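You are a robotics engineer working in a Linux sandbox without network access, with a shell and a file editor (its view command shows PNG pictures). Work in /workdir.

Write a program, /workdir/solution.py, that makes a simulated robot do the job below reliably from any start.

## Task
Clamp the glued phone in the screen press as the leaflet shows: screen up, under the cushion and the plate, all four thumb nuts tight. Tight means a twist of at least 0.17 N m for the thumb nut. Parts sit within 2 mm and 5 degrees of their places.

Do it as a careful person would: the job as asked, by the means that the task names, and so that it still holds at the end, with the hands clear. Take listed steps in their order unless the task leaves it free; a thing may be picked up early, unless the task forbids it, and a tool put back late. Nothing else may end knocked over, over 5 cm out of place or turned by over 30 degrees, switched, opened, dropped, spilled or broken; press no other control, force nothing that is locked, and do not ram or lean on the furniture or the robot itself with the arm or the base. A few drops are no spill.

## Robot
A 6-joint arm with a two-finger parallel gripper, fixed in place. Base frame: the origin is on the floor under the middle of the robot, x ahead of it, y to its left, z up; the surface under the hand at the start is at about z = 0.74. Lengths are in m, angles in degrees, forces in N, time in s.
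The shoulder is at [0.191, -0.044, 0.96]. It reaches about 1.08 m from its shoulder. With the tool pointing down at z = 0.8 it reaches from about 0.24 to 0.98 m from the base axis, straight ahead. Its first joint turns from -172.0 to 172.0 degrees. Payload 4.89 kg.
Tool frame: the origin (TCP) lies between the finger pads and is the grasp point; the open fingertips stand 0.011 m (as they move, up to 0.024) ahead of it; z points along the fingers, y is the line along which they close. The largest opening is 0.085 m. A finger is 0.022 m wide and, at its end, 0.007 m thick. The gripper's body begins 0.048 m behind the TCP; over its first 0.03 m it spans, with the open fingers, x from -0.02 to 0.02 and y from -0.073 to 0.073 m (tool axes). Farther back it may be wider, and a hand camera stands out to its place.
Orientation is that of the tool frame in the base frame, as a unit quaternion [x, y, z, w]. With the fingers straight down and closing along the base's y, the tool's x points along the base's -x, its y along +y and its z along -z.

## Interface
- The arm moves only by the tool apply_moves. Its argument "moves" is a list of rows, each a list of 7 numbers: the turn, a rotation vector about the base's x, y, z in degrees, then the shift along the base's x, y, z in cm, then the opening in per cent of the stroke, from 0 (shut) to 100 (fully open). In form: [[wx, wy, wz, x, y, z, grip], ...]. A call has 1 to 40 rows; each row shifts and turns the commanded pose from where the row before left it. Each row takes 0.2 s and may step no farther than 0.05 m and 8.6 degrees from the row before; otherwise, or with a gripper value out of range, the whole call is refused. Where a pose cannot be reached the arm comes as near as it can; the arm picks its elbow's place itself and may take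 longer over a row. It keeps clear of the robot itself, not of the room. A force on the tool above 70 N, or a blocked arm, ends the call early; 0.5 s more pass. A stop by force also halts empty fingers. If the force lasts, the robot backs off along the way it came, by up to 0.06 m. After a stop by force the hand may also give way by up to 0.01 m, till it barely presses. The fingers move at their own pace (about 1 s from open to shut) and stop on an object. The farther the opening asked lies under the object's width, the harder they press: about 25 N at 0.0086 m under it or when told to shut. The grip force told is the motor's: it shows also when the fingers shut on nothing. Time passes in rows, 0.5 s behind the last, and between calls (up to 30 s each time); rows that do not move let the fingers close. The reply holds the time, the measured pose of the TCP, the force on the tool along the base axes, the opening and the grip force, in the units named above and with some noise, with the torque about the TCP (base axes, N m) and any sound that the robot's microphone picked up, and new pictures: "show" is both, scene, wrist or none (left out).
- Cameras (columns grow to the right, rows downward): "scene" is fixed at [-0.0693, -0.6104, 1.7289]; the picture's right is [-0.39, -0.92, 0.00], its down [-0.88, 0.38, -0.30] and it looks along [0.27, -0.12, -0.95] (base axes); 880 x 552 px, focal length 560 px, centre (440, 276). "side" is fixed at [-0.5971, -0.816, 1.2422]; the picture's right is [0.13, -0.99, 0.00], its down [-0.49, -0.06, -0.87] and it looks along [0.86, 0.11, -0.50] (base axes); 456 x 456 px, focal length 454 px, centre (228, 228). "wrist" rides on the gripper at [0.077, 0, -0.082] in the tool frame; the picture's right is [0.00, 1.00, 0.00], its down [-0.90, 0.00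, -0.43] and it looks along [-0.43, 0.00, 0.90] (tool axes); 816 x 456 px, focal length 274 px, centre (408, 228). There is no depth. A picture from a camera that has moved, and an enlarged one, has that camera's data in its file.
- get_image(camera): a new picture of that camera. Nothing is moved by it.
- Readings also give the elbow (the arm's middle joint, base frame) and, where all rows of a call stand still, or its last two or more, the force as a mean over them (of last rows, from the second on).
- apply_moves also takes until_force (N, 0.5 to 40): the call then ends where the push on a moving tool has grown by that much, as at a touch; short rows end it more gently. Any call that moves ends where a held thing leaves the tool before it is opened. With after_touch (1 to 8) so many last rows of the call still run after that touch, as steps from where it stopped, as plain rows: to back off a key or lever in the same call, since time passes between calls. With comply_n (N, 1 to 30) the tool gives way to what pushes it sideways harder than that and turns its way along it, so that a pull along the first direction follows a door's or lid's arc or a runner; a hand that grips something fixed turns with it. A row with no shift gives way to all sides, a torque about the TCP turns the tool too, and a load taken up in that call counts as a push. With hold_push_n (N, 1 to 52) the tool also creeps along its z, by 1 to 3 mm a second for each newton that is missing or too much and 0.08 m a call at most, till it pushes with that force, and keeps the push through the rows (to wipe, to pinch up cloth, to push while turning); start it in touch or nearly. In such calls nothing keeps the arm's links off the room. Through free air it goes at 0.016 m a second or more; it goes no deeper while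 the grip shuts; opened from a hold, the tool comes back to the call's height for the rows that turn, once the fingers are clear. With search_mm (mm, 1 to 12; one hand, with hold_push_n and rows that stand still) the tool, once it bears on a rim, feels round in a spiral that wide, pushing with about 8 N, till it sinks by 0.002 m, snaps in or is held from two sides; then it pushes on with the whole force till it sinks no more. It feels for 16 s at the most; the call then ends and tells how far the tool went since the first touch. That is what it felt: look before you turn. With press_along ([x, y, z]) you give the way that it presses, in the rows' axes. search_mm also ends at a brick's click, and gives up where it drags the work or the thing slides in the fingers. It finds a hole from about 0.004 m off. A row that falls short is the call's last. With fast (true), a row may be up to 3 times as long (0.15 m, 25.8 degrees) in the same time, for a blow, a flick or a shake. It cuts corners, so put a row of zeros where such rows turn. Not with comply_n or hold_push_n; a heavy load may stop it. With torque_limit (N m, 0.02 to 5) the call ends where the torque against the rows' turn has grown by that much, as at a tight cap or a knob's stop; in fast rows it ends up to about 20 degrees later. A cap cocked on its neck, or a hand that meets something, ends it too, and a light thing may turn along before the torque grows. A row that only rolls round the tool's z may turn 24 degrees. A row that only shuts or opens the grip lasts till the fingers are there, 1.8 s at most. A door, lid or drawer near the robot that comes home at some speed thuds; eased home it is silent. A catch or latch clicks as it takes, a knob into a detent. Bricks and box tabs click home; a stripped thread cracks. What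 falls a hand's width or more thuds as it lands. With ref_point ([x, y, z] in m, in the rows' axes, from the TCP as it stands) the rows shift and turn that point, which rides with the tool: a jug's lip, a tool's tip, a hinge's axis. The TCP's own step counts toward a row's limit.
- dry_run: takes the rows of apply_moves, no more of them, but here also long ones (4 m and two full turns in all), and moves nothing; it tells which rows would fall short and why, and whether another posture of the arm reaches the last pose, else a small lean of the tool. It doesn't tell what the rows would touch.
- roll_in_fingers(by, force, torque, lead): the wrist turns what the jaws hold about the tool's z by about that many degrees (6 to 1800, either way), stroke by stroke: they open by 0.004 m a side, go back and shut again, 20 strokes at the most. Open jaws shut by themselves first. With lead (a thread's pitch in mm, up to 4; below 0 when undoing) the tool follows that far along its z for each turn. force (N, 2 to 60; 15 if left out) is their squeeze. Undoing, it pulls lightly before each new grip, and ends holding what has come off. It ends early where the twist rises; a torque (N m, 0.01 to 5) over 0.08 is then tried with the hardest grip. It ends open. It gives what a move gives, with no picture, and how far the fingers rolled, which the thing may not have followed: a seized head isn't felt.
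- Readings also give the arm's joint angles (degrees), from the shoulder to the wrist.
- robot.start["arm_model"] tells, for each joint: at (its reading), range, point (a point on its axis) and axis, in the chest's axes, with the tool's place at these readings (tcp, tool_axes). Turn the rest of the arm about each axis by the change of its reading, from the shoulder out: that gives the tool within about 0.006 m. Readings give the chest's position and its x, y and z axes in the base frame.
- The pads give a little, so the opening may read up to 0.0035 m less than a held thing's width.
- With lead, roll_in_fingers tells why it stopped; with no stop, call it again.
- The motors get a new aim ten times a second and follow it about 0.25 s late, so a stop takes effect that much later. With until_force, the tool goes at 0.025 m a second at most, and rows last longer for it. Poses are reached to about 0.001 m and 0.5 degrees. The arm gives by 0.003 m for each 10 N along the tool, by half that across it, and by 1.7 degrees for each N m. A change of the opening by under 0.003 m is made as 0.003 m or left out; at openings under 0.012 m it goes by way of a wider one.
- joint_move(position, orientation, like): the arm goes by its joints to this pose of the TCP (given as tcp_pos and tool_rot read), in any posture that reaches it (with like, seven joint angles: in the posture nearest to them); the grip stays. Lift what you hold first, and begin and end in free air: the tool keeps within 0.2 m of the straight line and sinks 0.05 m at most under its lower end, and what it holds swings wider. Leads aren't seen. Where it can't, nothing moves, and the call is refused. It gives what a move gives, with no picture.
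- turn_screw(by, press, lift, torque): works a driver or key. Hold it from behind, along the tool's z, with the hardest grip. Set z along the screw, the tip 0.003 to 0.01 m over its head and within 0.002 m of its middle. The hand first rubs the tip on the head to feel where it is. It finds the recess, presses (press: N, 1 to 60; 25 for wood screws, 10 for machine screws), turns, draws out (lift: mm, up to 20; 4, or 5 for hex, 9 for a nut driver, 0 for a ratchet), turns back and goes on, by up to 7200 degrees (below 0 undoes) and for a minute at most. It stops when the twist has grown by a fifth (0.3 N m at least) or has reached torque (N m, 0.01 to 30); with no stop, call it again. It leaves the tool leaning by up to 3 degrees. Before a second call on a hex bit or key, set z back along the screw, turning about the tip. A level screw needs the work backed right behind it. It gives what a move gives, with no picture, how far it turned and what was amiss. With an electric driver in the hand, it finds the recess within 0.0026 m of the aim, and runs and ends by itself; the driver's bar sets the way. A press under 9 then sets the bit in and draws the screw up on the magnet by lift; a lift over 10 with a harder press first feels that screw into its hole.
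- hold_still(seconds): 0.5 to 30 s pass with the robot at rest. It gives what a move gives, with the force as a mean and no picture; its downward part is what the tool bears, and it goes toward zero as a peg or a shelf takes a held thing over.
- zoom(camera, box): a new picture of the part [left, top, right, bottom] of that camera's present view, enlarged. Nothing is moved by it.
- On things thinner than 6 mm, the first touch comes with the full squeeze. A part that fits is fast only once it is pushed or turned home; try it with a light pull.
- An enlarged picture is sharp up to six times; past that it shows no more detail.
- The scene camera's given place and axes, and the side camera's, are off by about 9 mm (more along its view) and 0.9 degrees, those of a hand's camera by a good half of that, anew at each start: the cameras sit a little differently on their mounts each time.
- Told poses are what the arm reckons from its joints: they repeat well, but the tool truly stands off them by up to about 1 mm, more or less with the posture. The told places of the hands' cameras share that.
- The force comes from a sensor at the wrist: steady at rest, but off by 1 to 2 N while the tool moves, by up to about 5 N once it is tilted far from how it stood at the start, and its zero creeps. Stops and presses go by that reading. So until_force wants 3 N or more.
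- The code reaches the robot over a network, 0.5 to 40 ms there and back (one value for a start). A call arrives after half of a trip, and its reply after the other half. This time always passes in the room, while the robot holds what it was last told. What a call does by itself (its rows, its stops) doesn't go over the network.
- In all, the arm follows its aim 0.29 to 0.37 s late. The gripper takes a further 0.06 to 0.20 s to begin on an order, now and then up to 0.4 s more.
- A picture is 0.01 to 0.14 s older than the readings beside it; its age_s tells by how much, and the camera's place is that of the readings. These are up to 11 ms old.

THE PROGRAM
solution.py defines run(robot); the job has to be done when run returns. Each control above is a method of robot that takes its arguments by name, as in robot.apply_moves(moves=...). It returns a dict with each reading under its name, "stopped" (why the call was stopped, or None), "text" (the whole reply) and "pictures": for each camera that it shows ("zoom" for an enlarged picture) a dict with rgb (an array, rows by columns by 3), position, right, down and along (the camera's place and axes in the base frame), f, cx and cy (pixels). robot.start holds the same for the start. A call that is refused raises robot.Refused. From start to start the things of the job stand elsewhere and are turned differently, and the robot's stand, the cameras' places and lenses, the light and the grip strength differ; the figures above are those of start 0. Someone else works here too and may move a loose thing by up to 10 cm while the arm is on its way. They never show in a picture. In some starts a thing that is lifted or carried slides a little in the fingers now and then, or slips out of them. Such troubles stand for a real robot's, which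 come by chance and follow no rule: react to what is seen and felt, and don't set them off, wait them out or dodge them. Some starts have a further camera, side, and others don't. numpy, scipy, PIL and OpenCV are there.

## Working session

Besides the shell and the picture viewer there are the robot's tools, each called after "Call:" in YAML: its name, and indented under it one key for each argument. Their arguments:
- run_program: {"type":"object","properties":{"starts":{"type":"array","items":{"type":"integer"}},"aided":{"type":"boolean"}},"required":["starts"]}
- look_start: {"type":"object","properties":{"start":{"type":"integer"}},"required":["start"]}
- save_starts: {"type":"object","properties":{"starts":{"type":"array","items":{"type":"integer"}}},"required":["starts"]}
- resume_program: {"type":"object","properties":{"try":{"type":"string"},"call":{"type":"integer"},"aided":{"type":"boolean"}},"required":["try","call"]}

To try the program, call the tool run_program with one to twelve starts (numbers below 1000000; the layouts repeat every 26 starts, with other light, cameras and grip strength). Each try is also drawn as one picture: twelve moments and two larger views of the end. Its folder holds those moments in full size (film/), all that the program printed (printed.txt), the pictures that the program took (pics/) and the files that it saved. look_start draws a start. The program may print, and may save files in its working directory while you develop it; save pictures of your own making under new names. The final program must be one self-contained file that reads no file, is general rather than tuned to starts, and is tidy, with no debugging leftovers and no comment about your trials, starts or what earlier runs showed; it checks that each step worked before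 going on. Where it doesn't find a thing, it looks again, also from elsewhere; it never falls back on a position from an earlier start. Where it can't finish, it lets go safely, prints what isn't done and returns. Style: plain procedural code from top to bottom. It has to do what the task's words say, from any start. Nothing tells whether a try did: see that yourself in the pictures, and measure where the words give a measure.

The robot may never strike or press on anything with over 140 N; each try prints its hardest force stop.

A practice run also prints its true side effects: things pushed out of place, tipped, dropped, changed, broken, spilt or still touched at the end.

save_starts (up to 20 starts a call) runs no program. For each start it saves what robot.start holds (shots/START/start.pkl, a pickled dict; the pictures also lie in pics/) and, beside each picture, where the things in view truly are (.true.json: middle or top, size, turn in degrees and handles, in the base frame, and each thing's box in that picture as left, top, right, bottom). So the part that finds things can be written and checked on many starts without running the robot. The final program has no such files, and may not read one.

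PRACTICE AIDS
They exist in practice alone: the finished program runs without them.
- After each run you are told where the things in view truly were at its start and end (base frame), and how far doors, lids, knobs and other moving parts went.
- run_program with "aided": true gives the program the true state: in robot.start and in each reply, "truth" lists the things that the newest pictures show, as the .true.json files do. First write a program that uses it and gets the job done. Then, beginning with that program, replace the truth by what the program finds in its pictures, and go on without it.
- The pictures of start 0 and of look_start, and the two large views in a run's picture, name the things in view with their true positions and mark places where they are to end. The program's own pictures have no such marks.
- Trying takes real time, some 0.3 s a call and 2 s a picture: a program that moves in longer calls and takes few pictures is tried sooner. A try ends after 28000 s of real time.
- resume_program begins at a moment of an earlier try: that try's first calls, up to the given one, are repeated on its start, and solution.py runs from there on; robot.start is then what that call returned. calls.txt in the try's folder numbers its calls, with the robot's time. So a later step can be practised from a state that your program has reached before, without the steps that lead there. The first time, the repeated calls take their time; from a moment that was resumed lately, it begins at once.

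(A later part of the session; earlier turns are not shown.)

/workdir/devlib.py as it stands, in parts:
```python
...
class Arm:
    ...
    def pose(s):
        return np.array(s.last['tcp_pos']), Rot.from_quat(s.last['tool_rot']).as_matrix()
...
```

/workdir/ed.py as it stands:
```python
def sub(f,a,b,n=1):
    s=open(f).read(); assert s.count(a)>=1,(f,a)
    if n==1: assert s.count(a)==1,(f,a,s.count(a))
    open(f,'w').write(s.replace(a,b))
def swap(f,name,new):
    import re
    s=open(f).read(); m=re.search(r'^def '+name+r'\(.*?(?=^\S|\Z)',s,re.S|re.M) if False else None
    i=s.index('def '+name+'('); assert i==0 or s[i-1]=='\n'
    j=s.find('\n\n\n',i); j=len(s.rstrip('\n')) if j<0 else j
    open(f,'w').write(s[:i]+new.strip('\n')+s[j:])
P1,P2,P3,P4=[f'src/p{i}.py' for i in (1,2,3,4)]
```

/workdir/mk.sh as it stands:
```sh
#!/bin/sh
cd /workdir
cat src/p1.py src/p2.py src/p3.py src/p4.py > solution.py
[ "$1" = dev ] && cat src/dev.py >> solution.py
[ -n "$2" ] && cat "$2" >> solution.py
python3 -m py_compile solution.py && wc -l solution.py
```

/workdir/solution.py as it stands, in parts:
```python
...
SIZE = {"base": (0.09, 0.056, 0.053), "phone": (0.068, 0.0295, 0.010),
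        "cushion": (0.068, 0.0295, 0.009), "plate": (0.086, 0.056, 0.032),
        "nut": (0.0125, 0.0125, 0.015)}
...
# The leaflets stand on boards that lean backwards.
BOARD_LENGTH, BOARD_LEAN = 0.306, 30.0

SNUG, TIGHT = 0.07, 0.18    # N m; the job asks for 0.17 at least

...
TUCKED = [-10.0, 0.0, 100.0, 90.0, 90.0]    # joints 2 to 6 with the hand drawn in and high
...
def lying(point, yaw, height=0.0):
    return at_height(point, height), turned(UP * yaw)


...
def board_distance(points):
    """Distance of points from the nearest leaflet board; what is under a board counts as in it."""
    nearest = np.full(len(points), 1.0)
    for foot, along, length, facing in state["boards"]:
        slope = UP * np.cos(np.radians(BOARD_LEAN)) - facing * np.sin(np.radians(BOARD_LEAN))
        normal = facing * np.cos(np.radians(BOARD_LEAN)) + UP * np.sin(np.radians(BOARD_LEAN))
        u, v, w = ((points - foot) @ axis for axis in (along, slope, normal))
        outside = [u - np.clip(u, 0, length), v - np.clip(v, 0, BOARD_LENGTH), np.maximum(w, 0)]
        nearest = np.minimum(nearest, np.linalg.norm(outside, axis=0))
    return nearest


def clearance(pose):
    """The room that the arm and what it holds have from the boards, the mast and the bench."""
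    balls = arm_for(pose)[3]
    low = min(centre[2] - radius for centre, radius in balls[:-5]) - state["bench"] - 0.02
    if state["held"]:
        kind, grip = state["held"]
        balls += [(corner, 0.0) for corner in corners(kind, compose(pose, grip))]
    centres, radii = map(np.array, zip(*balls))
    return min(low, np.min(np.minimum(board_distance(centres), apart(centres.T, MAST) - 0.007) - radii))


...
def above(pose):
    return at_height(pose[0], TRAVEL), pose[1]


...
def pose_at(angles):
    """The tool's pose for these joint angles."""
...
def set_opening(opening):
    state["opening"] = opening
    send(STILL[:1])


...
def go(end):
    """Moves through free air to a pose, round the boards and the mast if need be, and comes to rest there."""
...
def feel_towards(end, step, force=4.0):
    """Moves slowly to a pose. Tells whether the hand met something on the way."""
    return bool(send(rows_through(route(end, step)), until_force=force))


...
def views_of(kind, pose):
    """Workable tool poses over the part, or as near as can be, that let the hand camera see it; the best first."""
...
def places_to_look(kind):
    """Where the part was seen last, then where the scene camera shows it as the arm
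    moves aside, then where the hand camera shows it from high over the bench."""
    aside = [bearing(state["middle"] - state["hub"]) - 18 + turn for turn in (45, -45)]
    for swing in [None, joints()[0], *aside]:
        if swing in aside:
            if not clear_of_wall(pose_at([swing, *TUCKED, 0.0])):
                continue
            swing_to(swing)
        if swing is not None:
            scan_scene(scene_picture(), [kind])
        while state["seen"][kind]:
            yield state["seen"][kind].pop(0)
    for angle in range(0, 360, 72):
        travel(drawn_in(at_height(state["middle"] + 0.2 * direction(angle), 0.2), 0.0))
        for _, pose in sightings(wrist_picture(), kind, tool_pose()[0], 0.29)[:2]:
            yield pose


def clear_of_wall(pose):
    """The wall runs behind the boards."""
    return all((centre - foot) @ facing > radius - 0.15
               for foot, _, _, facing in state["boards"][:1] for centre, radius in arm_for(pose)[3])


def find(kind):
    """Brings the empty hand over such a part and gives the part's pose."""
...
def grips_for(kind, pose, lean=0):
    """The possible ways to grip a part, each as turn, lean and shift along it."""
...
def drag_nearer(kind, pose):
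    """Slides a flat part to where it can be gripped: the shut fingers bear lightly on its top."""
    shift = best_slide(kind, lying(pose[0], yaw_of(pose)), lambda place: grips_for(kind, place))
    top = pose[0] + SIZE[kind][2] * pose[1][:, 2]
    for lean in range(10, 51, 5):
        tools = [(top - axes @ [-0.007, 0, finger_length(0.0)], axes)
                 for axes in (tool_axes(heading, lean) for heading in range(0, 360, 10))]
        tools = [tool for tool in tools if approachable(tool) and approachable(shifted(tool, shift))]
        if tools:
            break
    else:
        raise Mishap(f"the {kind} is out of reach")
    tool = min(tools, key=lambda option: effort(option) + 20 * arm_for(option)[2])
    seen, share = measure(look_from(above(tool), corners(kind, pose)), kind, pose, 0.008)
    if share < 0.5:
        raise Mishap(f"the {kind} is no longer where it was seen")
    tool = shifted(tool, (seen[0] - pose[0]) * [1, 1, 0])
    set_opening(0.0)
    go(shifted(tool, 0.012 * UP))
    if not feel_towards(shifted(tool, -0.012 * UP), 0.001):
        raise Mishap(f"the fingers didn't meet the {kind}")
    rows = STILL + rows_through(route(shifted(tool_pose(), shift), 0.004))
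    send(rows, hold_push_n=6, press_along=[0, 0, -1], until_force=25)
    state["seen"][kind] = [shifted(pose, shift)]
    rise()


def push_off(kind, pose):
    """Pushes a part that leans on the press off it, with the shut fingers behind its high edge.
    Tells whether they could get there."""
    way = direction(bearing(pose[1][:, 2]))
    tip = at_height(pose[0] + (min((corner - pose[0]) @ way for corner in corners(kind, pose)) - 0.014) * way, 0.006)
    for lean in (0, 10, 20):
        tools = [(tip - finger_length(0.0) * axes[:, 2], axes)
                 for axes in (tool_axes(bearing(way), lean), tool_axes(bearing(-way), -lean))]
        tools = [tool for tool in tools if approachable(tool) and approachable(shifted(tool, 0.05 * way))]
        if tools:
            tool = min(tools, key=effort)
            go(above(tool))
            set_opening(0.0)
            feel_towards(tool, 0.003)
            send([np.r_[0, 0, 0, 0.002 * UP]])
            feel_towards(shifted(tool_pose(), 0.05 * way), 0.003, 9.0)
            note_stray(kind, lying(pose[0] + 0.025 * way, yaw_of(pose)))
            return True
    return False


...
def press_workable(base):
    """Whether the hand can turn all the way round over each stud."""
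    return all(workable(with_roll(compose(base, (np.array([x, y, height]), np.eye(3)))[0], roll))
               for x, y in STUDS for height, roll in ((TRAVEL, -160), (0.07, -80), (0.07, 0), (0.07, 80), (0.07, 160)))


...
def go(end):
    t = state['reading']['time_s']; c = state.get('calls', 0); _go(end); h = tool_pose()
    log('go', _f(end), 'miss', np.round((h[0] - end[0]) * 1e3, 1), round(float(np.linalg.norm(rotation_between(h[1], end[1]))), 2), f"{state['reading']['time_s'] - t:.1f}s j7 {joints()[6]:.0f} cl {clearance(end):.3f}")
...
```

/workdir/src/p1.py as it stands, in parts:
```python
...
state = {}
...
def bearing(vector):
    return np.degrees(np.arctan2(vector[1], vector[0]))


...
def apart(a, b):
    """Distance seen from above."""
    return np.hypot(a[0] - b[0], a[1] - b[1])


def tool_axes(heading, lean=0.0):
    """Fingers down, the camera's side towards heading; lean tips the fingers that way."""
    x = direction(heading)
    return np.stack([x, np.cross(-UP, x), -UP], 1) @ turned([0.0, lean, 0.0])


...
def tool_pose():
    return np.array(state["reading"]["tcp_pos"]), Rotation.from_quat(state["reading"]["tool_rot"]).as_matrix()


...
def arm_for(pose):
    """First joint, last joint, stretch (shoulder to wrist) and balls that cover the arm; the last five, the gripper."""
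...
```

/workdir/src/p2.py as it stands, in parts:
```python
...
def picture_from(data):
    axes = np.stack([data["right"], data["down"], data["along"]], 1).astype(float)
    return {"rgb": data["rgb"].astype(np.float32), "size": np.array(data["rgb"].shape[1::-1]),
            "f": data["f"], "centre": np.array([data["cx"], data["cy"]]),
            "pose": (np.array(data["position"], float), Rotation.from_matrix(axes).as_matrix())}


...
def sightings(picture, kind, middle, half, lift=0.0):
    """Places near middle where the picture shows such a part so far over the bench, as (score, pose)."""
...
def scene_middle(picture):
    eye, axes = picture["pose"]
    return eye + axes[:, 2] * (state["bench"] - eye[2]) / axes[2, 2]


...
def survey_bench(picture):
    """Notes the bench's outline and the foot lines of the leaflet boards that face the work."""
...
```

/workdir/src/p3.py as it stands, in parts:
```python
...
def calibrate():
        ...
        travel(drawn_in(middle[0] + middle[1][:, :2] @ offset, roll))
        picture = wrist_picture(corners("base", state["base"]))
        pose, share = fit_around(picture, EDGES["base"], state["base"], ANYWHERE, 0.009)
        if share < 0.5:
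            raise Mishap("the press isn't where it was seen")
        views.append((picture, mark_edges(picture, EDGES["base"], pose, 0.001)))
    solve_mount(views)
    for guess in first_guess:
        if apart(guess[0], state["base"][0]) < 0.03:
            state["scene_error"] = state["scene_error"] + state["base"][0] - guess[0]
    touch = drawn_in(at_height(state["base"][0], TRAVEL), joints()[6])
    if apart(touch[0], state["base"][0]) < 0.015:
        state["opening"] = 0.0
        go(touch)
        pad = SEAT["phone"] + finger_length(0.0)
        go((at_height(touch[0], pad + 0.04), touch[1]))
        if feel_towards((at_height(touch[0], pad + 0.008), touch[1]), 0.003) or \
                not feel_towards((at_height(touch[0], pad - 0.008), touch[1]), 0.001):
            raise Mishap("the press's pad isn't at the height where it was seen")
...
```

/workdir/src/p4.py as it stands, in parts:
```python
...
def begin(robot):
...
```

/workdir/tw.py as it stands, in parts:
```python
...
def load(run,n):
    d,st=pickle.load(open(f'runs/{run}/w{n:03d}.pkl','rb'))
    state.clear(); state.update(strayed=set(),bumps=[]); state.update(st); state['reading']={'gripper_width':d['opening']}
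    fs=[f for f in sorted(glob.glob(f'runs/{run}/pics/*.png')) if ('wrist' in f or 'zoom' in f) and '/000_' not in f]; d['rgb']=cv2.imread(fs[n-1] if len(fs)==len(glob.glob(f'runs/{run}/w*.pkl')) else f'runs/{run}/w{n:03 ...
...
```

View /workdir/runs/027_start36/film.png

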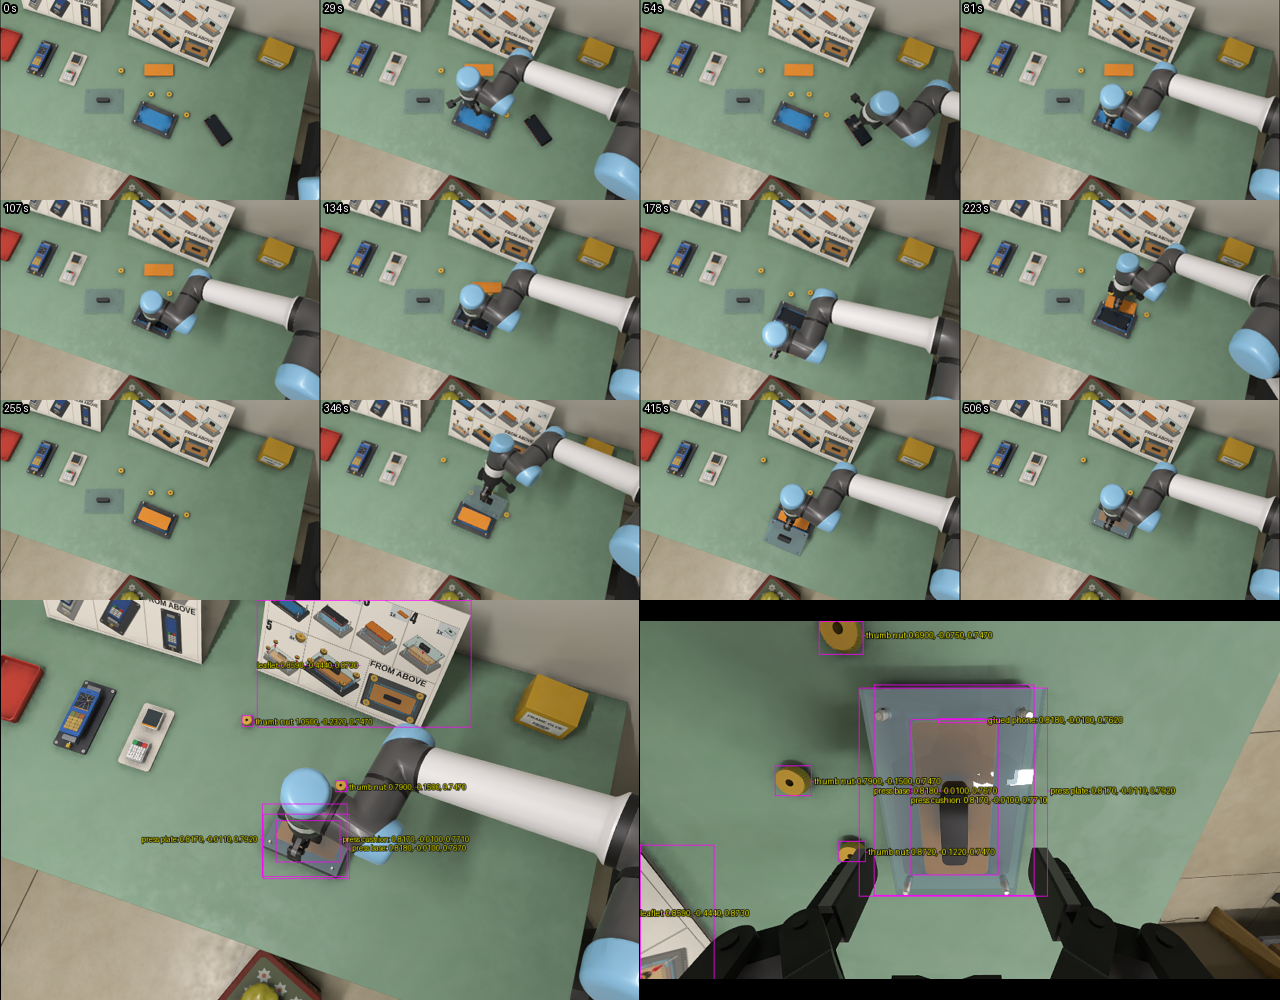

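```bash
cd /workdir && cat > t34.py <<'E'
import json,glob,pickle,numpy as np
for f in ('p1','p2','p3','p4'): exec(open(f'src/{f}.py').read())
class R: pass
for s in range(26):
    st=pickle.load(open(f'shots/{s}/start.pkl','rb')); r=R(); r.start=st; begin(r)
    pic=picture_from(st['pictures']['scene']); pic['arm']=arm_for(tool_pose())[3]
    state['middle']=scene_middle(pic); survey_bench(pic)
    th=json.load(open(glob.glob(f'shots/{s}/**/*scene*.true.json',recursive=True)[0]))['things']
    parts=np.array([t['centre'] for t in th if t['name'] in('press base','glued phone','press cushion','press plate','thumb nut')])
    far=max(apart(p,state['middle']) for p in parts)
    o=state['outline'][:,0,:]
    txt=''
    for foot,along,length,facing in state['boards']:
        # hull edges that face backwards
        e=np.roll(o,-1,0)-o; L=np.linalg.norm(e,axis=1); n=e[:,::-1]*[1,-1]/L[:,None]
        k=[i for i in range(len(o)) if abs(n[i]@facing[:2])>0.9 and (o[i]-foot[:2])@facing[:2]<0]
        mid=foot+along*length/2
        w=''
        if k:
            i=max(k,key=lambda i:L[i]); w=f"edge L{L[i]:.2f} behind {abs((o[i]-mid[:2])@n[i]):.3f} ang {(bearing(n[i]))%180:.0f}"
        txt+=f" | facing {bearing(facing):.0f} len {length:.2f} minpart {((parts-foot)@facing).min():.3f} {w}"
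    print(s,f"far {far:.2f}",txt)
E
python3 t34.py
```

```text
0 far 0.32  | facing 135 len 0.45 minpart 0.087 edge L0.63 behind 0.234 ang 134 | facing 135 len 0.45 minpart 0.054 edge L0.63 behind 0.260 ang 134 | facing 134 len 0.22 minpart 0.078 edge L0.63 behind 0.244 ang 134 | facing 132 len 0.14 minpart 0.325 edge L0.63 behind 0.007 ang 134 | facing 127 len 0.09 minpart 0.445 
1 far 0.30  | facing 134 len 0.45 minpart 0.086 edge L0.77 behind 0.232 ang 134 | facing 130 len 0.44 minpart 0.100 edge L0.77 behind 0.222 ang 134 | facing 129 len 0.21 minpart 0.120 edge L0.77 behind 0.211 ang 134
2 far 0.40  | facing -179 len 0.44 minpart 0.062 edge L0.57 behind 0.356 ang 162 | facing -179 len 0.45 minpart 0.040 edge L0.57 behind 0.149 ang 162 | facing 178 len 0.22 minpart 0.296  | facing 180 len 0.18 minpart 0.059 edge L0.57 behind 0.093 ang 162
3 far 0.30  | facing 176 len 0.44 minpart 0.070 edge L0.53 behind 0.223 ang 179 | facing -179 len 0.28 minpart 0.058 edge L0.53 behind 0.238 ang 179 | facing 176 len 0.16 minpart 0.282 edge L0.53 behind 0.003 ang 179
4 far 0.36  | facing -133 len 0.44 minpart -0.016 edge L0.81 behind 0.212 ang 45 | facing -135 len 0.41 minpart -0.016 edge L0.81 behind 0.227 ang 45 | facing -133 len 0.22 minpart -0.001 edge L0.81 behind 0.194 ang 45 | facing -137 len 0.17 minpart 0.222 edge L0.81 behind 0.010 ang 45 | facing -141 len 0.10 minpart 0.316 
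5 far 0.30  | facing -176 len 0.45 minpart -0.010 edge L0.65 behind 0.176 ang 168 | facing 180 len 0.45 minpart 0.009 edge L0.65 behind 0.335 ang 168 | facing 179 len 0.30 minpart 0.249  | facing -174 len 0.15 minpart -0.014 edge L0.65 behind 0.119 ang 168 | facing 179 len 0.15 minpart 0.123 edge L0.46 behind 0.471 ang 24
6 far 0.25  | facing 177 len 0.45 minpart 0.151 edge L0.87 behind 0.231 ang 179 | facing 179 len 0.41 minpart 0.146 edge L0.87 behind 0.231 ang 179 | facing 175 len 0.13 minpart 0.358 edge L0.87 behind 0.008 ang 179
7 far 0.34  | facing -174 len 0.45 minpart -0.071 edge L0.56 behind 0.243 ang 179 | facing 178 len 0.22 minpart 0.218 edge L0.56 behind 0.007 ang 179 | facing 175 len 0.13 minpart -0.033 edge L0.56 behind 0.232 ang 179 | facing -174 len 0.15 minpart -0.061 edge L0.56 behind 0.214 ang 179
8 far 0.30  | facing 133 len 0.44 minpart 0.086 edge L0.64 behind 0.214 ang 135 | facing 134 len 0.39 minpart 0.062 edge L0.64 behind 0.229 ang 135 | facing 131 len 0.15 minpart 0.284 edge L0.64 behind 0.004 ang 135 | facing 130 len 0.14 minpart 0.110 edge L0.64 behind 0.202 ang 135 | facing 132 len 0.09 minpart 0.337 
9 far 0.36  | facing -138 len 0.44 minpart 0.096 edge L0.53 behind 0.206 ang 41 | facing -135 len 0.42 minpart 0.073 edge L0.53 behind 0.258 ang 41 | facing -138 len 0.23 minpart 0.111 edge L0.53 behind 0.189 ang 41 | facing -136 len 0.17 minpart 0.311  | facing -141 len 0.11 minpart 0.245 edge L0.53 behind 0.078 ang 41
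10 far 0.35  | facing 84 len 0.43 minpart 0.086 edge L0.59 behind 0.209 ang 89 | facing 90 len 0.39 minpart 0.083 edge L0.59 behind 0.218 ang 89 | facing 82 len 0.10 minpart 0.353  | facing 82 len 0.10 minpart 0.270 edge L0.59 behind 0.008 ang 89
11 far 0.33  | facing 90 len 0.44 minpart 0.029 edge L0.80 behind 0.209 ang 90 | facing 90 len 0.28 minpart 0.014 edge L0.80 behind 0.224 ang 90 | facing 90 len 0.21 minpart 0.247 
12 far 0.34  | facing 134 len 0.45 minpart 0.088 edge L0.54 behind 0.186 ang 130 | facing 134 len 0.30 minpart 0.059 edge L0.54 behind 0.255 ang 130 | facing 134 len 0.23 minpart 0.102 edge L0.54 behind 0.166 ang 130 | facing 129 len 0.13 minpart 0.288 edge L0.54 behind 0.004 ang 130
13 far 0.33  | facing -179 len 0.44 minpart 0.075 edge L0.52 behind 0.207 ang 172 | facing 176 len 0.10 minpart 0.321 
14 far 0.30  | facing 168 len 0.44 minpart 0.089 edge L0.68 behind 0.203 ang 169 | facing 178 len 0.34 minpart 0.106 edge L0.68 behind 0.294 ang 169 | facing 177 len 0.25 minpart 0.337 
15 far 0.27  | facing -176 len 0.44 minpart 0.035 edge L0.69 behind 0.220 ang 176 | facing 178 len 0.27 minpart 0.296  | facing 179 len 0.15 minpart 0.054 edge L0.69 behind 0.252 ang 176
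16 far 0.39  | facing 180 len 0.44 minpart 0.042 edge L0.54 behind 0.186 ang 174 | facing 177 len 0.11 minpart 0.251 
17 far 0.25  | facing -175 len 0.45 minpart 0.082 edge L0.54 behind 0.205 ang 7 | facing -179 len 0.43 minpart 0.114 edge L0.54 behind 0.114 ang 7 | facing 175 len 0.12 minpart 0.398 
18 far 0.33  | facing -87 len 0.44 minpart 0.096 edge L0.74 behind 0.232 ang 91 | facing -91 len 0.22 minpart 0.094 edge L0.74 behind 0.231 ang 91 | facing -89 len 0.18 minpart 0.338  | facing -97 len 0.15 minpart 0.422 
19 far 0.49  | facing -174 len 0.44 minpart 0.061 edge L0.60 behind 0.246 ang 0 | facing 180 len 0.21 minpart 0.068 edge L0.60 behind 0.227 ang 0 | facing 180 len 0.18 minpart 0.311  | facing 175 len 0.14 minpart 0.361 
20 far 0.34  | facing 180 len 0.44 minpart 0.034 edge L0.66 behind 0.253 ang 179 | facing 180 len 0.26 minpart 0.066 edge L0.66 behind 0.227 ang 179 | facing 180 len 0.15 minpart 0.292  | facing 174 len 0.10 minpart 0.242 edge L0.66 behind 0.008 ang 179
21 far 0.41  | facing 177 len 0.44 minpart 0.069 edge L0.54 behind 0.246 ang 180 | facing 177 len 0.21 minpart 0.309 edge L0.54 behind 0.008 ang 180
22 far 0.32  | facing -177 len 0.44 minpart 0.041 edge L0.81 behind 0.215 ang 1 | facing -179 len 0.32 minpart 0.040 edge L0.81 behind 0.230 ang 1 | facing 177 len 0.13 minpart 0.336 
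23 far 0.36  | facing -174 len 0.44 minpart -0.001 edge L0.65 behind 0.199 ang 7 | facing 178 len 0.29 minpart 0.048 edge L0.65 behind 0.104 ang 7 | facing 175 len 0.10 minpart 0.357 
24 far 0.38  | facing 145 len 0.44 minpart 0.017 edge L0.68 behind 0.232 ang 136 | facing 136 len 0.24 minpart 0.082 edge L0.68 behind 0.226 ang 136 | facing 145 len 0.23 minpart 0.031 edge L0.68 behind 0.203 ang 136 | facing 132 len 0.15 minpart 0.315 edge L0.68 behind 0.006 ang 136 | facing 130 len 0.11 minpart 0.255 edge L0.68 behind 0.126 ang 136
25 far 0.27  | facing -176 len 0.44 minpart 0.080 edge L0.71 behind 0.177 ang 1 | facing 177 len 0.16 minpart 0.068 edge L0.71 behind 0.161 ang 1
```

```bash
cd /workdir && python3 - <<'E'
import cv2,numpy as np
a=[cv2.imread(f'runs/027_start24/w{n}.jpg') for n in ('022','023','024','036')]
a=[cv2.resize(x,(816,456)) for x in a]
cv2.imwrite('v/a.jpg',np.vstack([np.hstack(a[:2]),np.hstack(a[2:])]))
E
grep -v -E "^ *[0-9.]* *(fit|sightings)" runs/027_start24/log.txt | grep -E "spot pic.* cushion" | cut -c1-160 | head -30; grep -E "fit w(23|36) " runs/027_start24/log.txt | sort -k7 -n -r | head -8 | cut -c1-170;  cat tw.py
```

```text
  123.3      spot pic16 cushion (0.0187,-0.8781,0.7400 y145.0 t0.0) -> (0.0190,-0.8775,0.7399 y141.8 t0.0)
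  154.6      spot pic22 cushion (0.0900,-0.6991,0.7399 y49.5 t0.0) -> (0.0889,-0.6987,0.7517 y44.2 t25.7)
  175.9      spot pic23 cushion (0.1060,-0.7170,0.7399 y44.2 t0.0) -> None
  190.2      spot pic24 cushion (0.0889,-0.6987,0.7517 y44.2 t25.7) -> None
  250.3      spot pic32 cushion (0.1060,-0.7170,0.7399 y44.2 t0.0) -> None
  295.6      spot pic36 cushion (0.1140,-0.7264,0.7399 y45.0 t0.0) -> None
  360.5      spot pic45 cushion (0.1142,-0.7264,0.7399 y45.0 t0.0) -> None
  422.1      spot pic53 cushion (0.1160,-0.7259,0.7399 y45.0 t0.0) -> None
  451.6      spot pic59 cushion (0.1060,-0.7170,0.7399 y44.2 t0.0) -> (0.1060,-0.7148,0.7696 y44.5 t87.8)
  478.1      spot pic60 cushion (0.1235,-0.7326,0.7399 y44.5 t0.0) -> None
  492.5      spot pic61 cushion (0.1060,-0.7148,0.7696 y44.5 t87.8) -> None
  581.6      spot pic71 cushion (0.1048,-0.7200,0.7399 y50.0 t0.0) -> (0.1135,-0.7231,0.7698 y44.4 t78.8)
  611.6      spot pic72 cushion (0.0960,-0.7053,0.7399 y44.4 t0.0) -> (0.0885,-0.6985,0.7559 y42.9 t0.9)
  642.8      spot pic78 cushion (0.0763,-0.7348,0.7399 y-132.2 t0.0) -> (0.0777,-0.7338,0.7729 y42.1 t17.3)
  175.9        fit w23 e126 s0.02 share 0.51 d [ 0.2 -1.4 -1.5] [ 1.3  0.  -0. ] (0.1122,-0.7242,0.7549 y44.4 t63.3)
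  295.6        fit w36 e126 s0.02 share 0.50 d [-6.2 -8.6  5.6] [-0.5  3.2  6.1] (0.1188,-0.7263,0.7762 y45.0 t62.7)
  295.6        fit w36 e126 s0.02 share 0.50 d [-3.6 -3.8  3.2] [-23.2   5.4   5.7] (0.1190,-0.7270,0.7617 y45.0 t58.5)
  295.6        fit w36 e126 s0.02 share 0.46 d [ -1.4 -26.2  17.1] [-11.7   1.    2.8] (0.1163,-0.7236,0.7939 y44.5 t73.7)
  295.6        fit w36 e126 s0.02 share 0.44 d [0.3 8.4 3.1] [ 4.2 -0.1  0.1] (0.1136,-0.7218,0.7692 y44.5 t66.2)
  295.6        fit w36 e126 s0.02 share 0.44 d [-6.8  2.1  3.1] [ 4.2 -0.1 -0.8] (0.1136,-0.7218,0.7693 y44.5 t66.2)
  295.6        fit w36 e126 s0.02 share 0.43 d [ 6.6 -2.7 44.6] [  4.1 -21.6  -0.8] (0.1315,-0.7282,0.7845 y42.8 t21.9)
  295.6        fit w36 e126 s0.02 share 0.42 d [ 0.1  5.6 10.1] [-1.5 -5.6  3.3] (0.1236,-0.7288,0.7703 y44.0 t34.1)
import pickle,json,sys,time,glob
exec(''.join(open(f'src/p{i}.py').read() for i in (1,2,3,4)))
def load(run,n):
    d,st=pickle.load(open(f'runs/{run}/w{n:03d}.pkl','rb'))
    state.clear(); state.update(strayed=set(),bumps=[]); state.update(st); state['reading']={'gripper_width':d['opening']}
    fs=[f for f in sorted(glob.glob(f'runs/{run}/pics/*.png')) if ('wrist' in f or 'zoom' in f) and '/000_' not in f]; d['rgb']=cv2.imread(fs[n-1] if len(fs)==len(glob.glob(f'runs/{run}/w*.pkl')) else f'runs/{run}/w{n:03d}.jpg')[...,::-1].astype(np.float32); d.pop('layers',None); return d
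def overlay(pic,edges,pose,reach=.001,im=None):
    if im is None: im=pic['rgb'][...,::-1].astype(np.uint8).copy()
    sm,px,ac,fo,_=mark_edges(pic,edges,pose,reach)
    ex=project(pic,pose[0]+sm@pose[1].T)[0]
    for e,p,f in zip(ex,px,fo):
        cv2.circle(im,tuple(((e-.5)*16).astype(int)),20,(0,255,0) if f else (0,0,255),-1,cv2.LINE_AA,4)
    return im
def show(L,cols=2,sc=1,name='v/a.jpg'):
    L=[cv2.resize(x,(816,456)) for x in L]
    while len(L)%cols: L.append(L[0]*0)
    im=np.vstack([np.hstack(L[i:i+cols]) for i in range(0,len(L),cols)])
    cv2.imwrite(name,cv2.resize(im,None,fx=sc,fy=sc,interpolation=cv2.INTER_AREA))
def raw(p): return p['rgb'][...,::-1].astype(np.uint8).copy()
```

View /workdir/v/a.jpg

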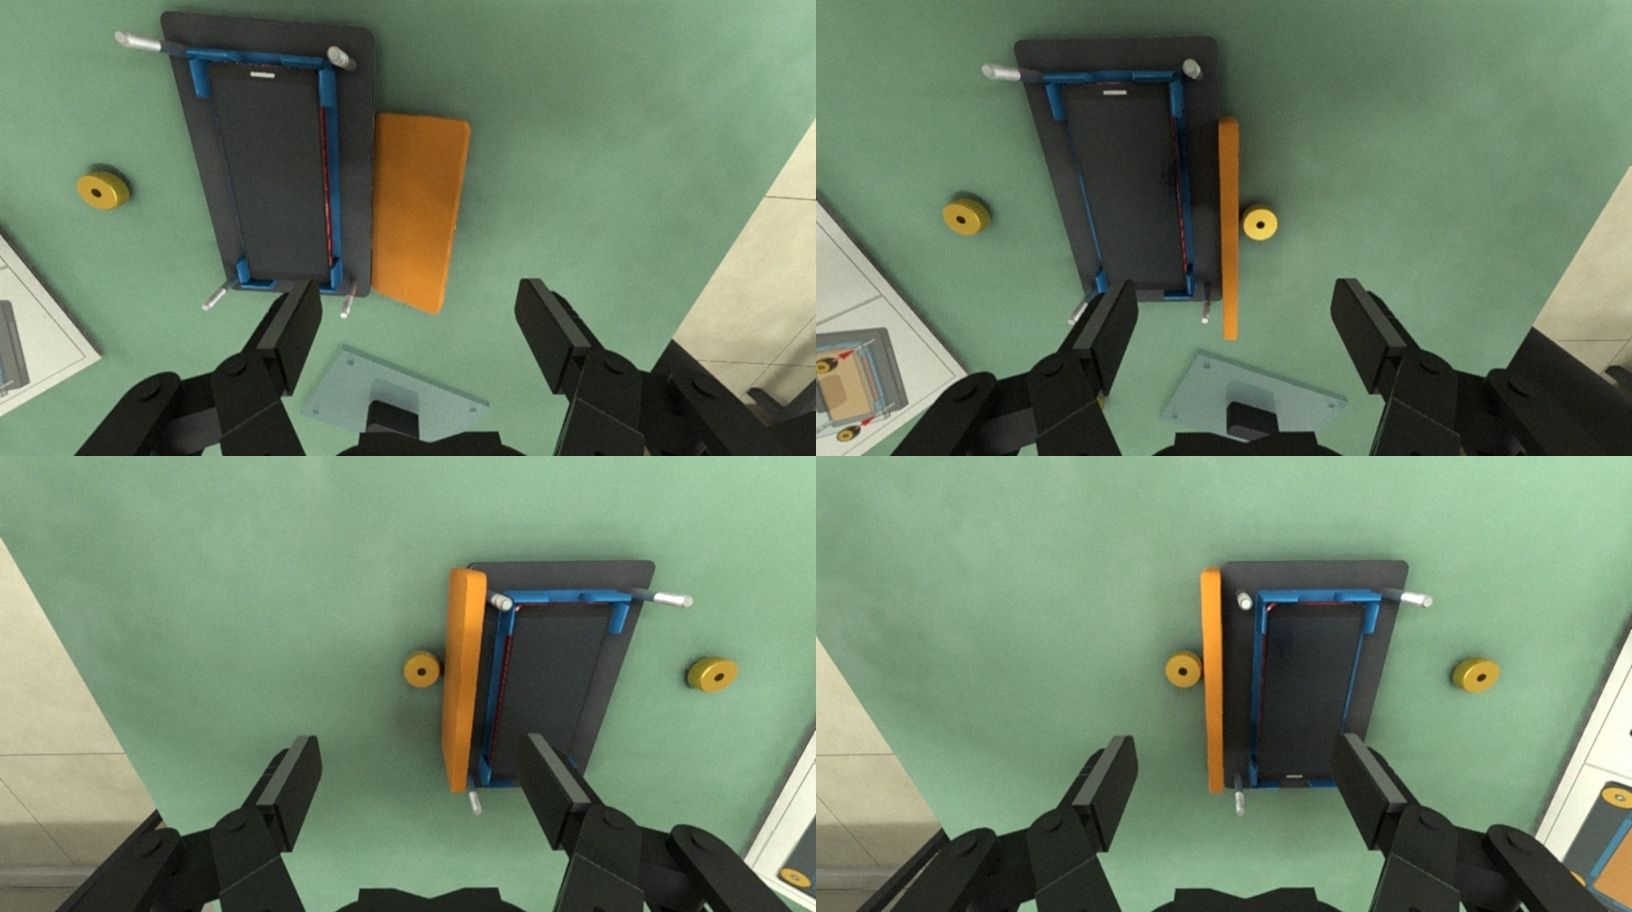

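```bash
cd /workdir && cp solution.py /tmp/old_sol.py && python3 - <<'E'
exec(open('ed.py').read())
sub(P1,'''BOARD_LENGTH, BOARD_LEAN = 0.306, 30.0
''','''BOARD_LENGTH, BOARD_LEAN = 0.306, 30.0
WALL = 0.17                 # the wall runs at least so far behind the boards' feet
''')
sub(P1,'''    """Distance of points from the nearest leaflet board; what is under a board counts as in it."""
    nearest = np.full(len(points), 1.0)
''','''    """Distance of points from the nearest leaflet board or the wall; what is under a board counts as in it."""
    nearest = np.full(len(points), 1.0)
    for foot, _, _, facing in state["boards"][:1]:
        nearest = (points - foot) @ facing + WALL
''')
sub(P1,'''have from the boards, the mast and the bench."""''','''have from the boards, the wall, the mast and the bench."""''')
sub(P3,'''            if not clear_of_wall(pose_at([swing, *TUCKED, 0.0])):
                continue
''','''            if clearance(pose_at([swing, *TUCKED, 0.0])) < 0.02:
                continue
''')
sub(P3,'''    aside = [bearing(state["middle"] - state["hub"]) - 18 + turn for turn in (45, -45)]
''','''    aside = [max(bearing(state["middle"] - state["hub"]) - 18 + turn, -85.0) for turn in (45, -45)]
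''')
sub(P3,'''def clear_of_wall(pose):
    """The wall runs behind the boards."""
    return all((centre - foot) @ facing > radius - 0.15
               for foot, _, _, facing in state["boards"][:1] for centre, radius in arm_for(pose)[3])


''','')
sub(P4,'''    Tells whether they could get there."""''','''    Tells whether that could be done."""''')
sub(P4,'''        if tools:
            tool = min(tools, key=effort)
            go(above(tool))
            set_opening(0.0)
            feel_towards(tool, 0.003)''','''        if tools and way @ (pose[0] - state["base"][0]) > 0:
            tool = min(tools, key=effort)
            go(above(tool))
            set_opening(0.0)
            feel_towards(tool, 0.003)''')
sub('tw.py','state.update(strayed=set(),bumps=[])','state.update(strays={k:[] for k in SIZE},bumps=[])')
E
cat > t35.py <<'E'
import json,glob,pickle,numpy as np
for f in ('p1','p2','p3','p4'): exec(open(f'src/{f}.py').read())
class R: pass
K={'glued phone':'phone','press cushion':'cushion','press plate':'plate','thumb nut':'nut'}
for s in range(40):
    st=pickle.load(open(f'shots/{s}/start.pkl','rb')); r=R(); r.start=st; begin(r)
    pic=picture_from(st['pictures']['scene']); pic['arm']=arm_for(tool_pose())[3]
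    state['middle']=scene_middle(pic); survey_bench(pic)
    th=json.load(open(glob.glob(f'shots/{s}/**/*scene*.true.json',recursive=True)[0]))['things']
    b=[t for t in th if t['name']=='press base'][0]; state['base']=lying(b['centre'],b['yaw'])
    res=[]
    for WALL in (0.17,5):
        o=[press_workable(state['base'])]
        for t in th:
            if t['name'] in K:
                k=K[t['name']]; p=lying(t['centre'],t['yaw'])
                o.append((len(grips_for(k,p)),len(grips_for(k,p,30)) if k=='nut' else 0,len(views_of(k,p))))
        aside = [max(bearing(state["middle"] - state["hub"]) - 18 + turn, -85.0) for turn in (45, 0,-45)]
        o.append([round(clearance(pose_at([a,*TUCKED,0.])),2)>=0.02 for a in aside])
        res.append(o)
    print(s,[ (a,b) for a,b in zip(*res) if a!=b], [bool(x) for x in res[0][-1]])
E
python3 t35.py
```

```text
0 [] [True, True, True]
1 [] [True, True, True]
2 [] [True, True, True]
3 [] [True, True, True]
4 [] [True, True, True]
5 [((23, 14, 11), (23, 15, 11))] [True, True, True]
6 [] [True, True, True]
7 [((9, 2, 9), (11, 2, 11))] [True, True, True]
8 [] [True, True, True]
9 [] [True, True, True]
10 [([np.True_, np.True_, np.False_], [np.True_, np.True_, np.True_])] [True, True, False]
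11 [([np.True_, np.True_, np.False_], [np.True_, np.True_, np.True_])] [True, True, False]
12 [] [True, True, True]
13 [] [True, True, True]
14 [] [True, True, True]
15 [] [True, True, True]
16 [] [True, True, True]
17 [] [True, True, True]
18 [] [True, True, True]
19 [] [True, True, True]
20 [] [True, True, True]
21 [] [True, True, True]
22 [] [True, True, True]
23 [] [True, True, True]
24 [((22, 17, 11), (22, 19, 11))] [True, True, True]
25 [] [True, True, True]
26 [] [True, True, True]
27 [] [True, True, True]
28 [] [True, True, True]
29 [] [True, True, True]
30 [] [True, True, True]
31 [] [True, True, True]
32 [] [True, True, True]
33 [] [True, True, True]
34 [] [True, True, True]
35 [] [True, True, True]
36 [] [True, True, True]
37 [([np.True_, np.True_, np.False_], [np.True_, np.True_, np.True_])] [True, True, False]
38 [] [True, True, True]
39 [] [True, True, True]
```

```bash
cd /workdir && cat > t36.py <<'E'
exec(open('tw.py').read())
load('027_start36',52)
print([(np.round(f,3),round(bearing(fa)),round(l,2)) for f,a,l,fa in state['boards']])
p=(np.array([0.3984,-0.5057,0.8629]),tool_axes(13.3))
print(clearance(p),[ (np.round(c,2).tolist(),r) for c,r in arm_for(p)[3][:4]], state['seen']['plate'])
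class R: pass
for s in (10,36,11,37):
    st=pickle.load(open(f'shots/{s}/start.pkl','rb')); r=R(); r.start=st; begin(r)
    pic=picture_from(st['pictures']['scene']); pic['arm']=arm_for(tool_pose())[3]
    state['middle']=scene_middle(pic); survey_bench(pic)
    a=max(bearing(state["middle"] - state["hub"]) - 63, -85.0); q=pose_at([a,*TUCKED,0.])
    f,_,_,fa=state['boards'][0]
    print(s,a,np.round(q[0],2),round(clearance(q),3),min(c[1]-r for c,r in arm_for(q)[3]),np.round(f,3),bearing(fa),state['outline'][:,0,1].min())
E
python3 t36.py
```

```text
[(array([ 1.104, -0.404,  0.74 ]), 84, np.float64(0.45)), (array([ 1.22, -0.37,  0.74]), 90, np.float64(0.42)), (array([ 0.444, -0.617,  0.74 ]), 90, np.float64(0.1))]
-0.07859644280605632 [([0.4, -0.51, 1.1], 0.062), ([0.36, -0.41, 1.1], 0.062), ([0.24, -0.46, 1.1], 0.062), ([0.13, -0.17, 1.34], 0.07)] [(array([ 1.39089727, -0.06516458,  0.74028   ]), array([[ 0.17364818, -0.98480775,  0.        ],
       [ 0.98480775,  0.17364818,  0.        ],
       [ 0.        ,  0.        ,  1.        ]])), (array([ 0.30489727, -0.58116458,  0.74028   ]), array([[1., 0., 0.],
       [0., 1., 0.],
       [0., 0., 1.]]))]
10 -78.63997510507853 [ 0.27 -0.38  1.14] -0.012 -0.44578549430709286 [ 1.074 -0.347  0.74 ] 83.99999999999999 -0.53718746
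36 -72.54655995408952 [ 0.31 -0.36  1.14] 0.07 -0.42080452486941017 [ 1.104 -0.404  0.74 ] 83.99999999999999 -0.60216457
11 -56.49786789126654 [ 0.4  -0.27  1.14] -0.033 -0.3367329341467678 [ 0.518 -0.133  0.74 ] 90.0 -0.3423235
37 -57.15932665820233 [ 0.4  -0.28  1.14] 0.008 -0.34081650283851295 [ 0.521 -0.178  0.74 ] 90.0 -0.4020345
```

```bash
cd /workdir && cat > t37.py <<'E'
import json,glob,pickle,numpy as np
for f in ('p1','p2','p3','p4'): exec(open(f'src/{f}.py').read())
class R: pass
LEAF={0:(0.349,-1.002,-135),1:(0.361,-1.043,-139),7:(0.919,-0.485,-84),8:(0.388,-1.027,-137),10:(0.859,-0.444,175),18:(0.407,0.935,3),20:(0.907,-0.383,-90),21:(1.009,-0.529,-93),22:(0.948,-0.489,-88),23:(0.908,-0.394,-84),24:(0.37,-1.011,-125)}
for s in range(40):
    st=pickle.load(open(f'shots/{s}/start.pkl','rb')); r=R(); r.start=st; begin(r)
    pic=picture_from(st['pictures']['scene']); pic['arm']=arm_for(tool_pose())[3]
    state['middle']=scene_middle(pic); survey_bench(pic)
    th=json.load(open(glob.glob(f'shots/{s}/**/*scene*.true.json',recursive=True)[0]))['things']
    b=[t for t in th if t['name']=='press base'][0]
    f=sightings(pic,'base',state['middle'],0.5)
    e=(np.array(b['centre'])-f[0][1][0])*[1,1,0] if f else np.full(3,np.nan)
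    txt=''
    if s%26 in LEAF:
        x,y,yaw=LEAF[s%26]; c=np.array([x,y,.74])
        bd=min(state['boards'],key=lambda b: apart(b[0]+b[1]*b[2]/2,c))
        foot,al,L,fa=bd; mid=foot+al*L/2
        txt=f"board: front {1000*((mid-c)@fa-0.077):.0f} side {1000*((mid-c)@al):.0f} -> {1000*((mid+e-c)@fa-0.077):.0f} {1000*((mid+e-c)@al):.0f}"
    print(s,np.round(e[:2]*1000),round(np.linalg.norm(e)*1000) if f else None,txt)
E
python3 t37.py
```

```text
0 [-11.  -5.] 12 board: front 5 side 12 -> 10 1
1 [-26.  -4.] 26 board: front 1 side 22 -> 14 0
2 [ 6. 20.] 21 
3 [ 0. -0.] 0 
4 [-1. 13.] 13 
5 [ 2. 13.] 13 
6 [ 1. -5.] 5 
7 [16. -8.] 18 board: front 34 side 0 -> 19 -9
8 [15.  9.] 18 board: front 15 side -20 -> 11 -3
9 [ 12. -16.] 20 
10 [  5. -21.] 21 board: front 42 side 13 -> 21 6
11 [  5. -21.] 21 
12 [-16.   1.] 16 
13 [-23.  -5.] 24 
14 [ -1. -17.] 17 
15 [  5. -13.] 14 
16 [7. 9.] 11 
17 [-25.   9.] 26 
18 [-23.  -4.] 23 board: front 5 side 22 -> 8 -1
19 [10. 11.] 15 
20 [ 22. -18.] 29 board: front 37 side 13 -> 15 -5
21 [ -3. -10.] 10 board: front 16 side 8 -> 18 -2
22 [14.  4.] 15 board: front 28 side -0 -> 14 4
23 [3. 0.] 3 board: front 15 side -4 -> 12 -4
24 [ 6. -3.] 7 board: front 21 side 1 -> 14 2
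25 [22. -6.] 23 
26 [-16.  14.] 21 board: front -11 side 1 -> 11 -1
27 [  9. -17.] 20 board: front 41 side -1 -> 21 -5
28 [-5.  2.] 5 
29 [ 5. 18.] 19 
30 [ 4. -4.] 5 
31 [-16.  -8.] 18 
32 [-4.  2.] 5 
33 [2. 3.] 4 board: front 19 side -7 -> 16 -3
34 [2. 0.] 2 board: front 12 side -0 -> 11 1
35 [ -1. -17.] 17 
36 [-8. 20.] 22 board: front -12 side -17 -> 7 -7
37 [ 4. 17.] 17 
38 [-7. 27.] 28 
39 [-7. -3.] 8 
```

```bash
cd /workdir && python3 - <<'E'
exec(open('ed.py').read())
sub(P3,'''        if apart(guess[0], state["base"][0]) < 0.03:
            state["scene_error"] = state["scene_error"] + state["base"][0] - guess[0]
''','''        if apart(guess[0], state["base"][0]) < 0.035:
            error = (state["base"][0] - guess[0]) * [1, 1, 0]
            state["scene_error"] = state["scene_error"] + error
            state["boards"] = [(foot + error, *rest) for foot, *rest in state["boards"]]
''')
E
./mk.sh dev
```

```text
1667 solution.py
```

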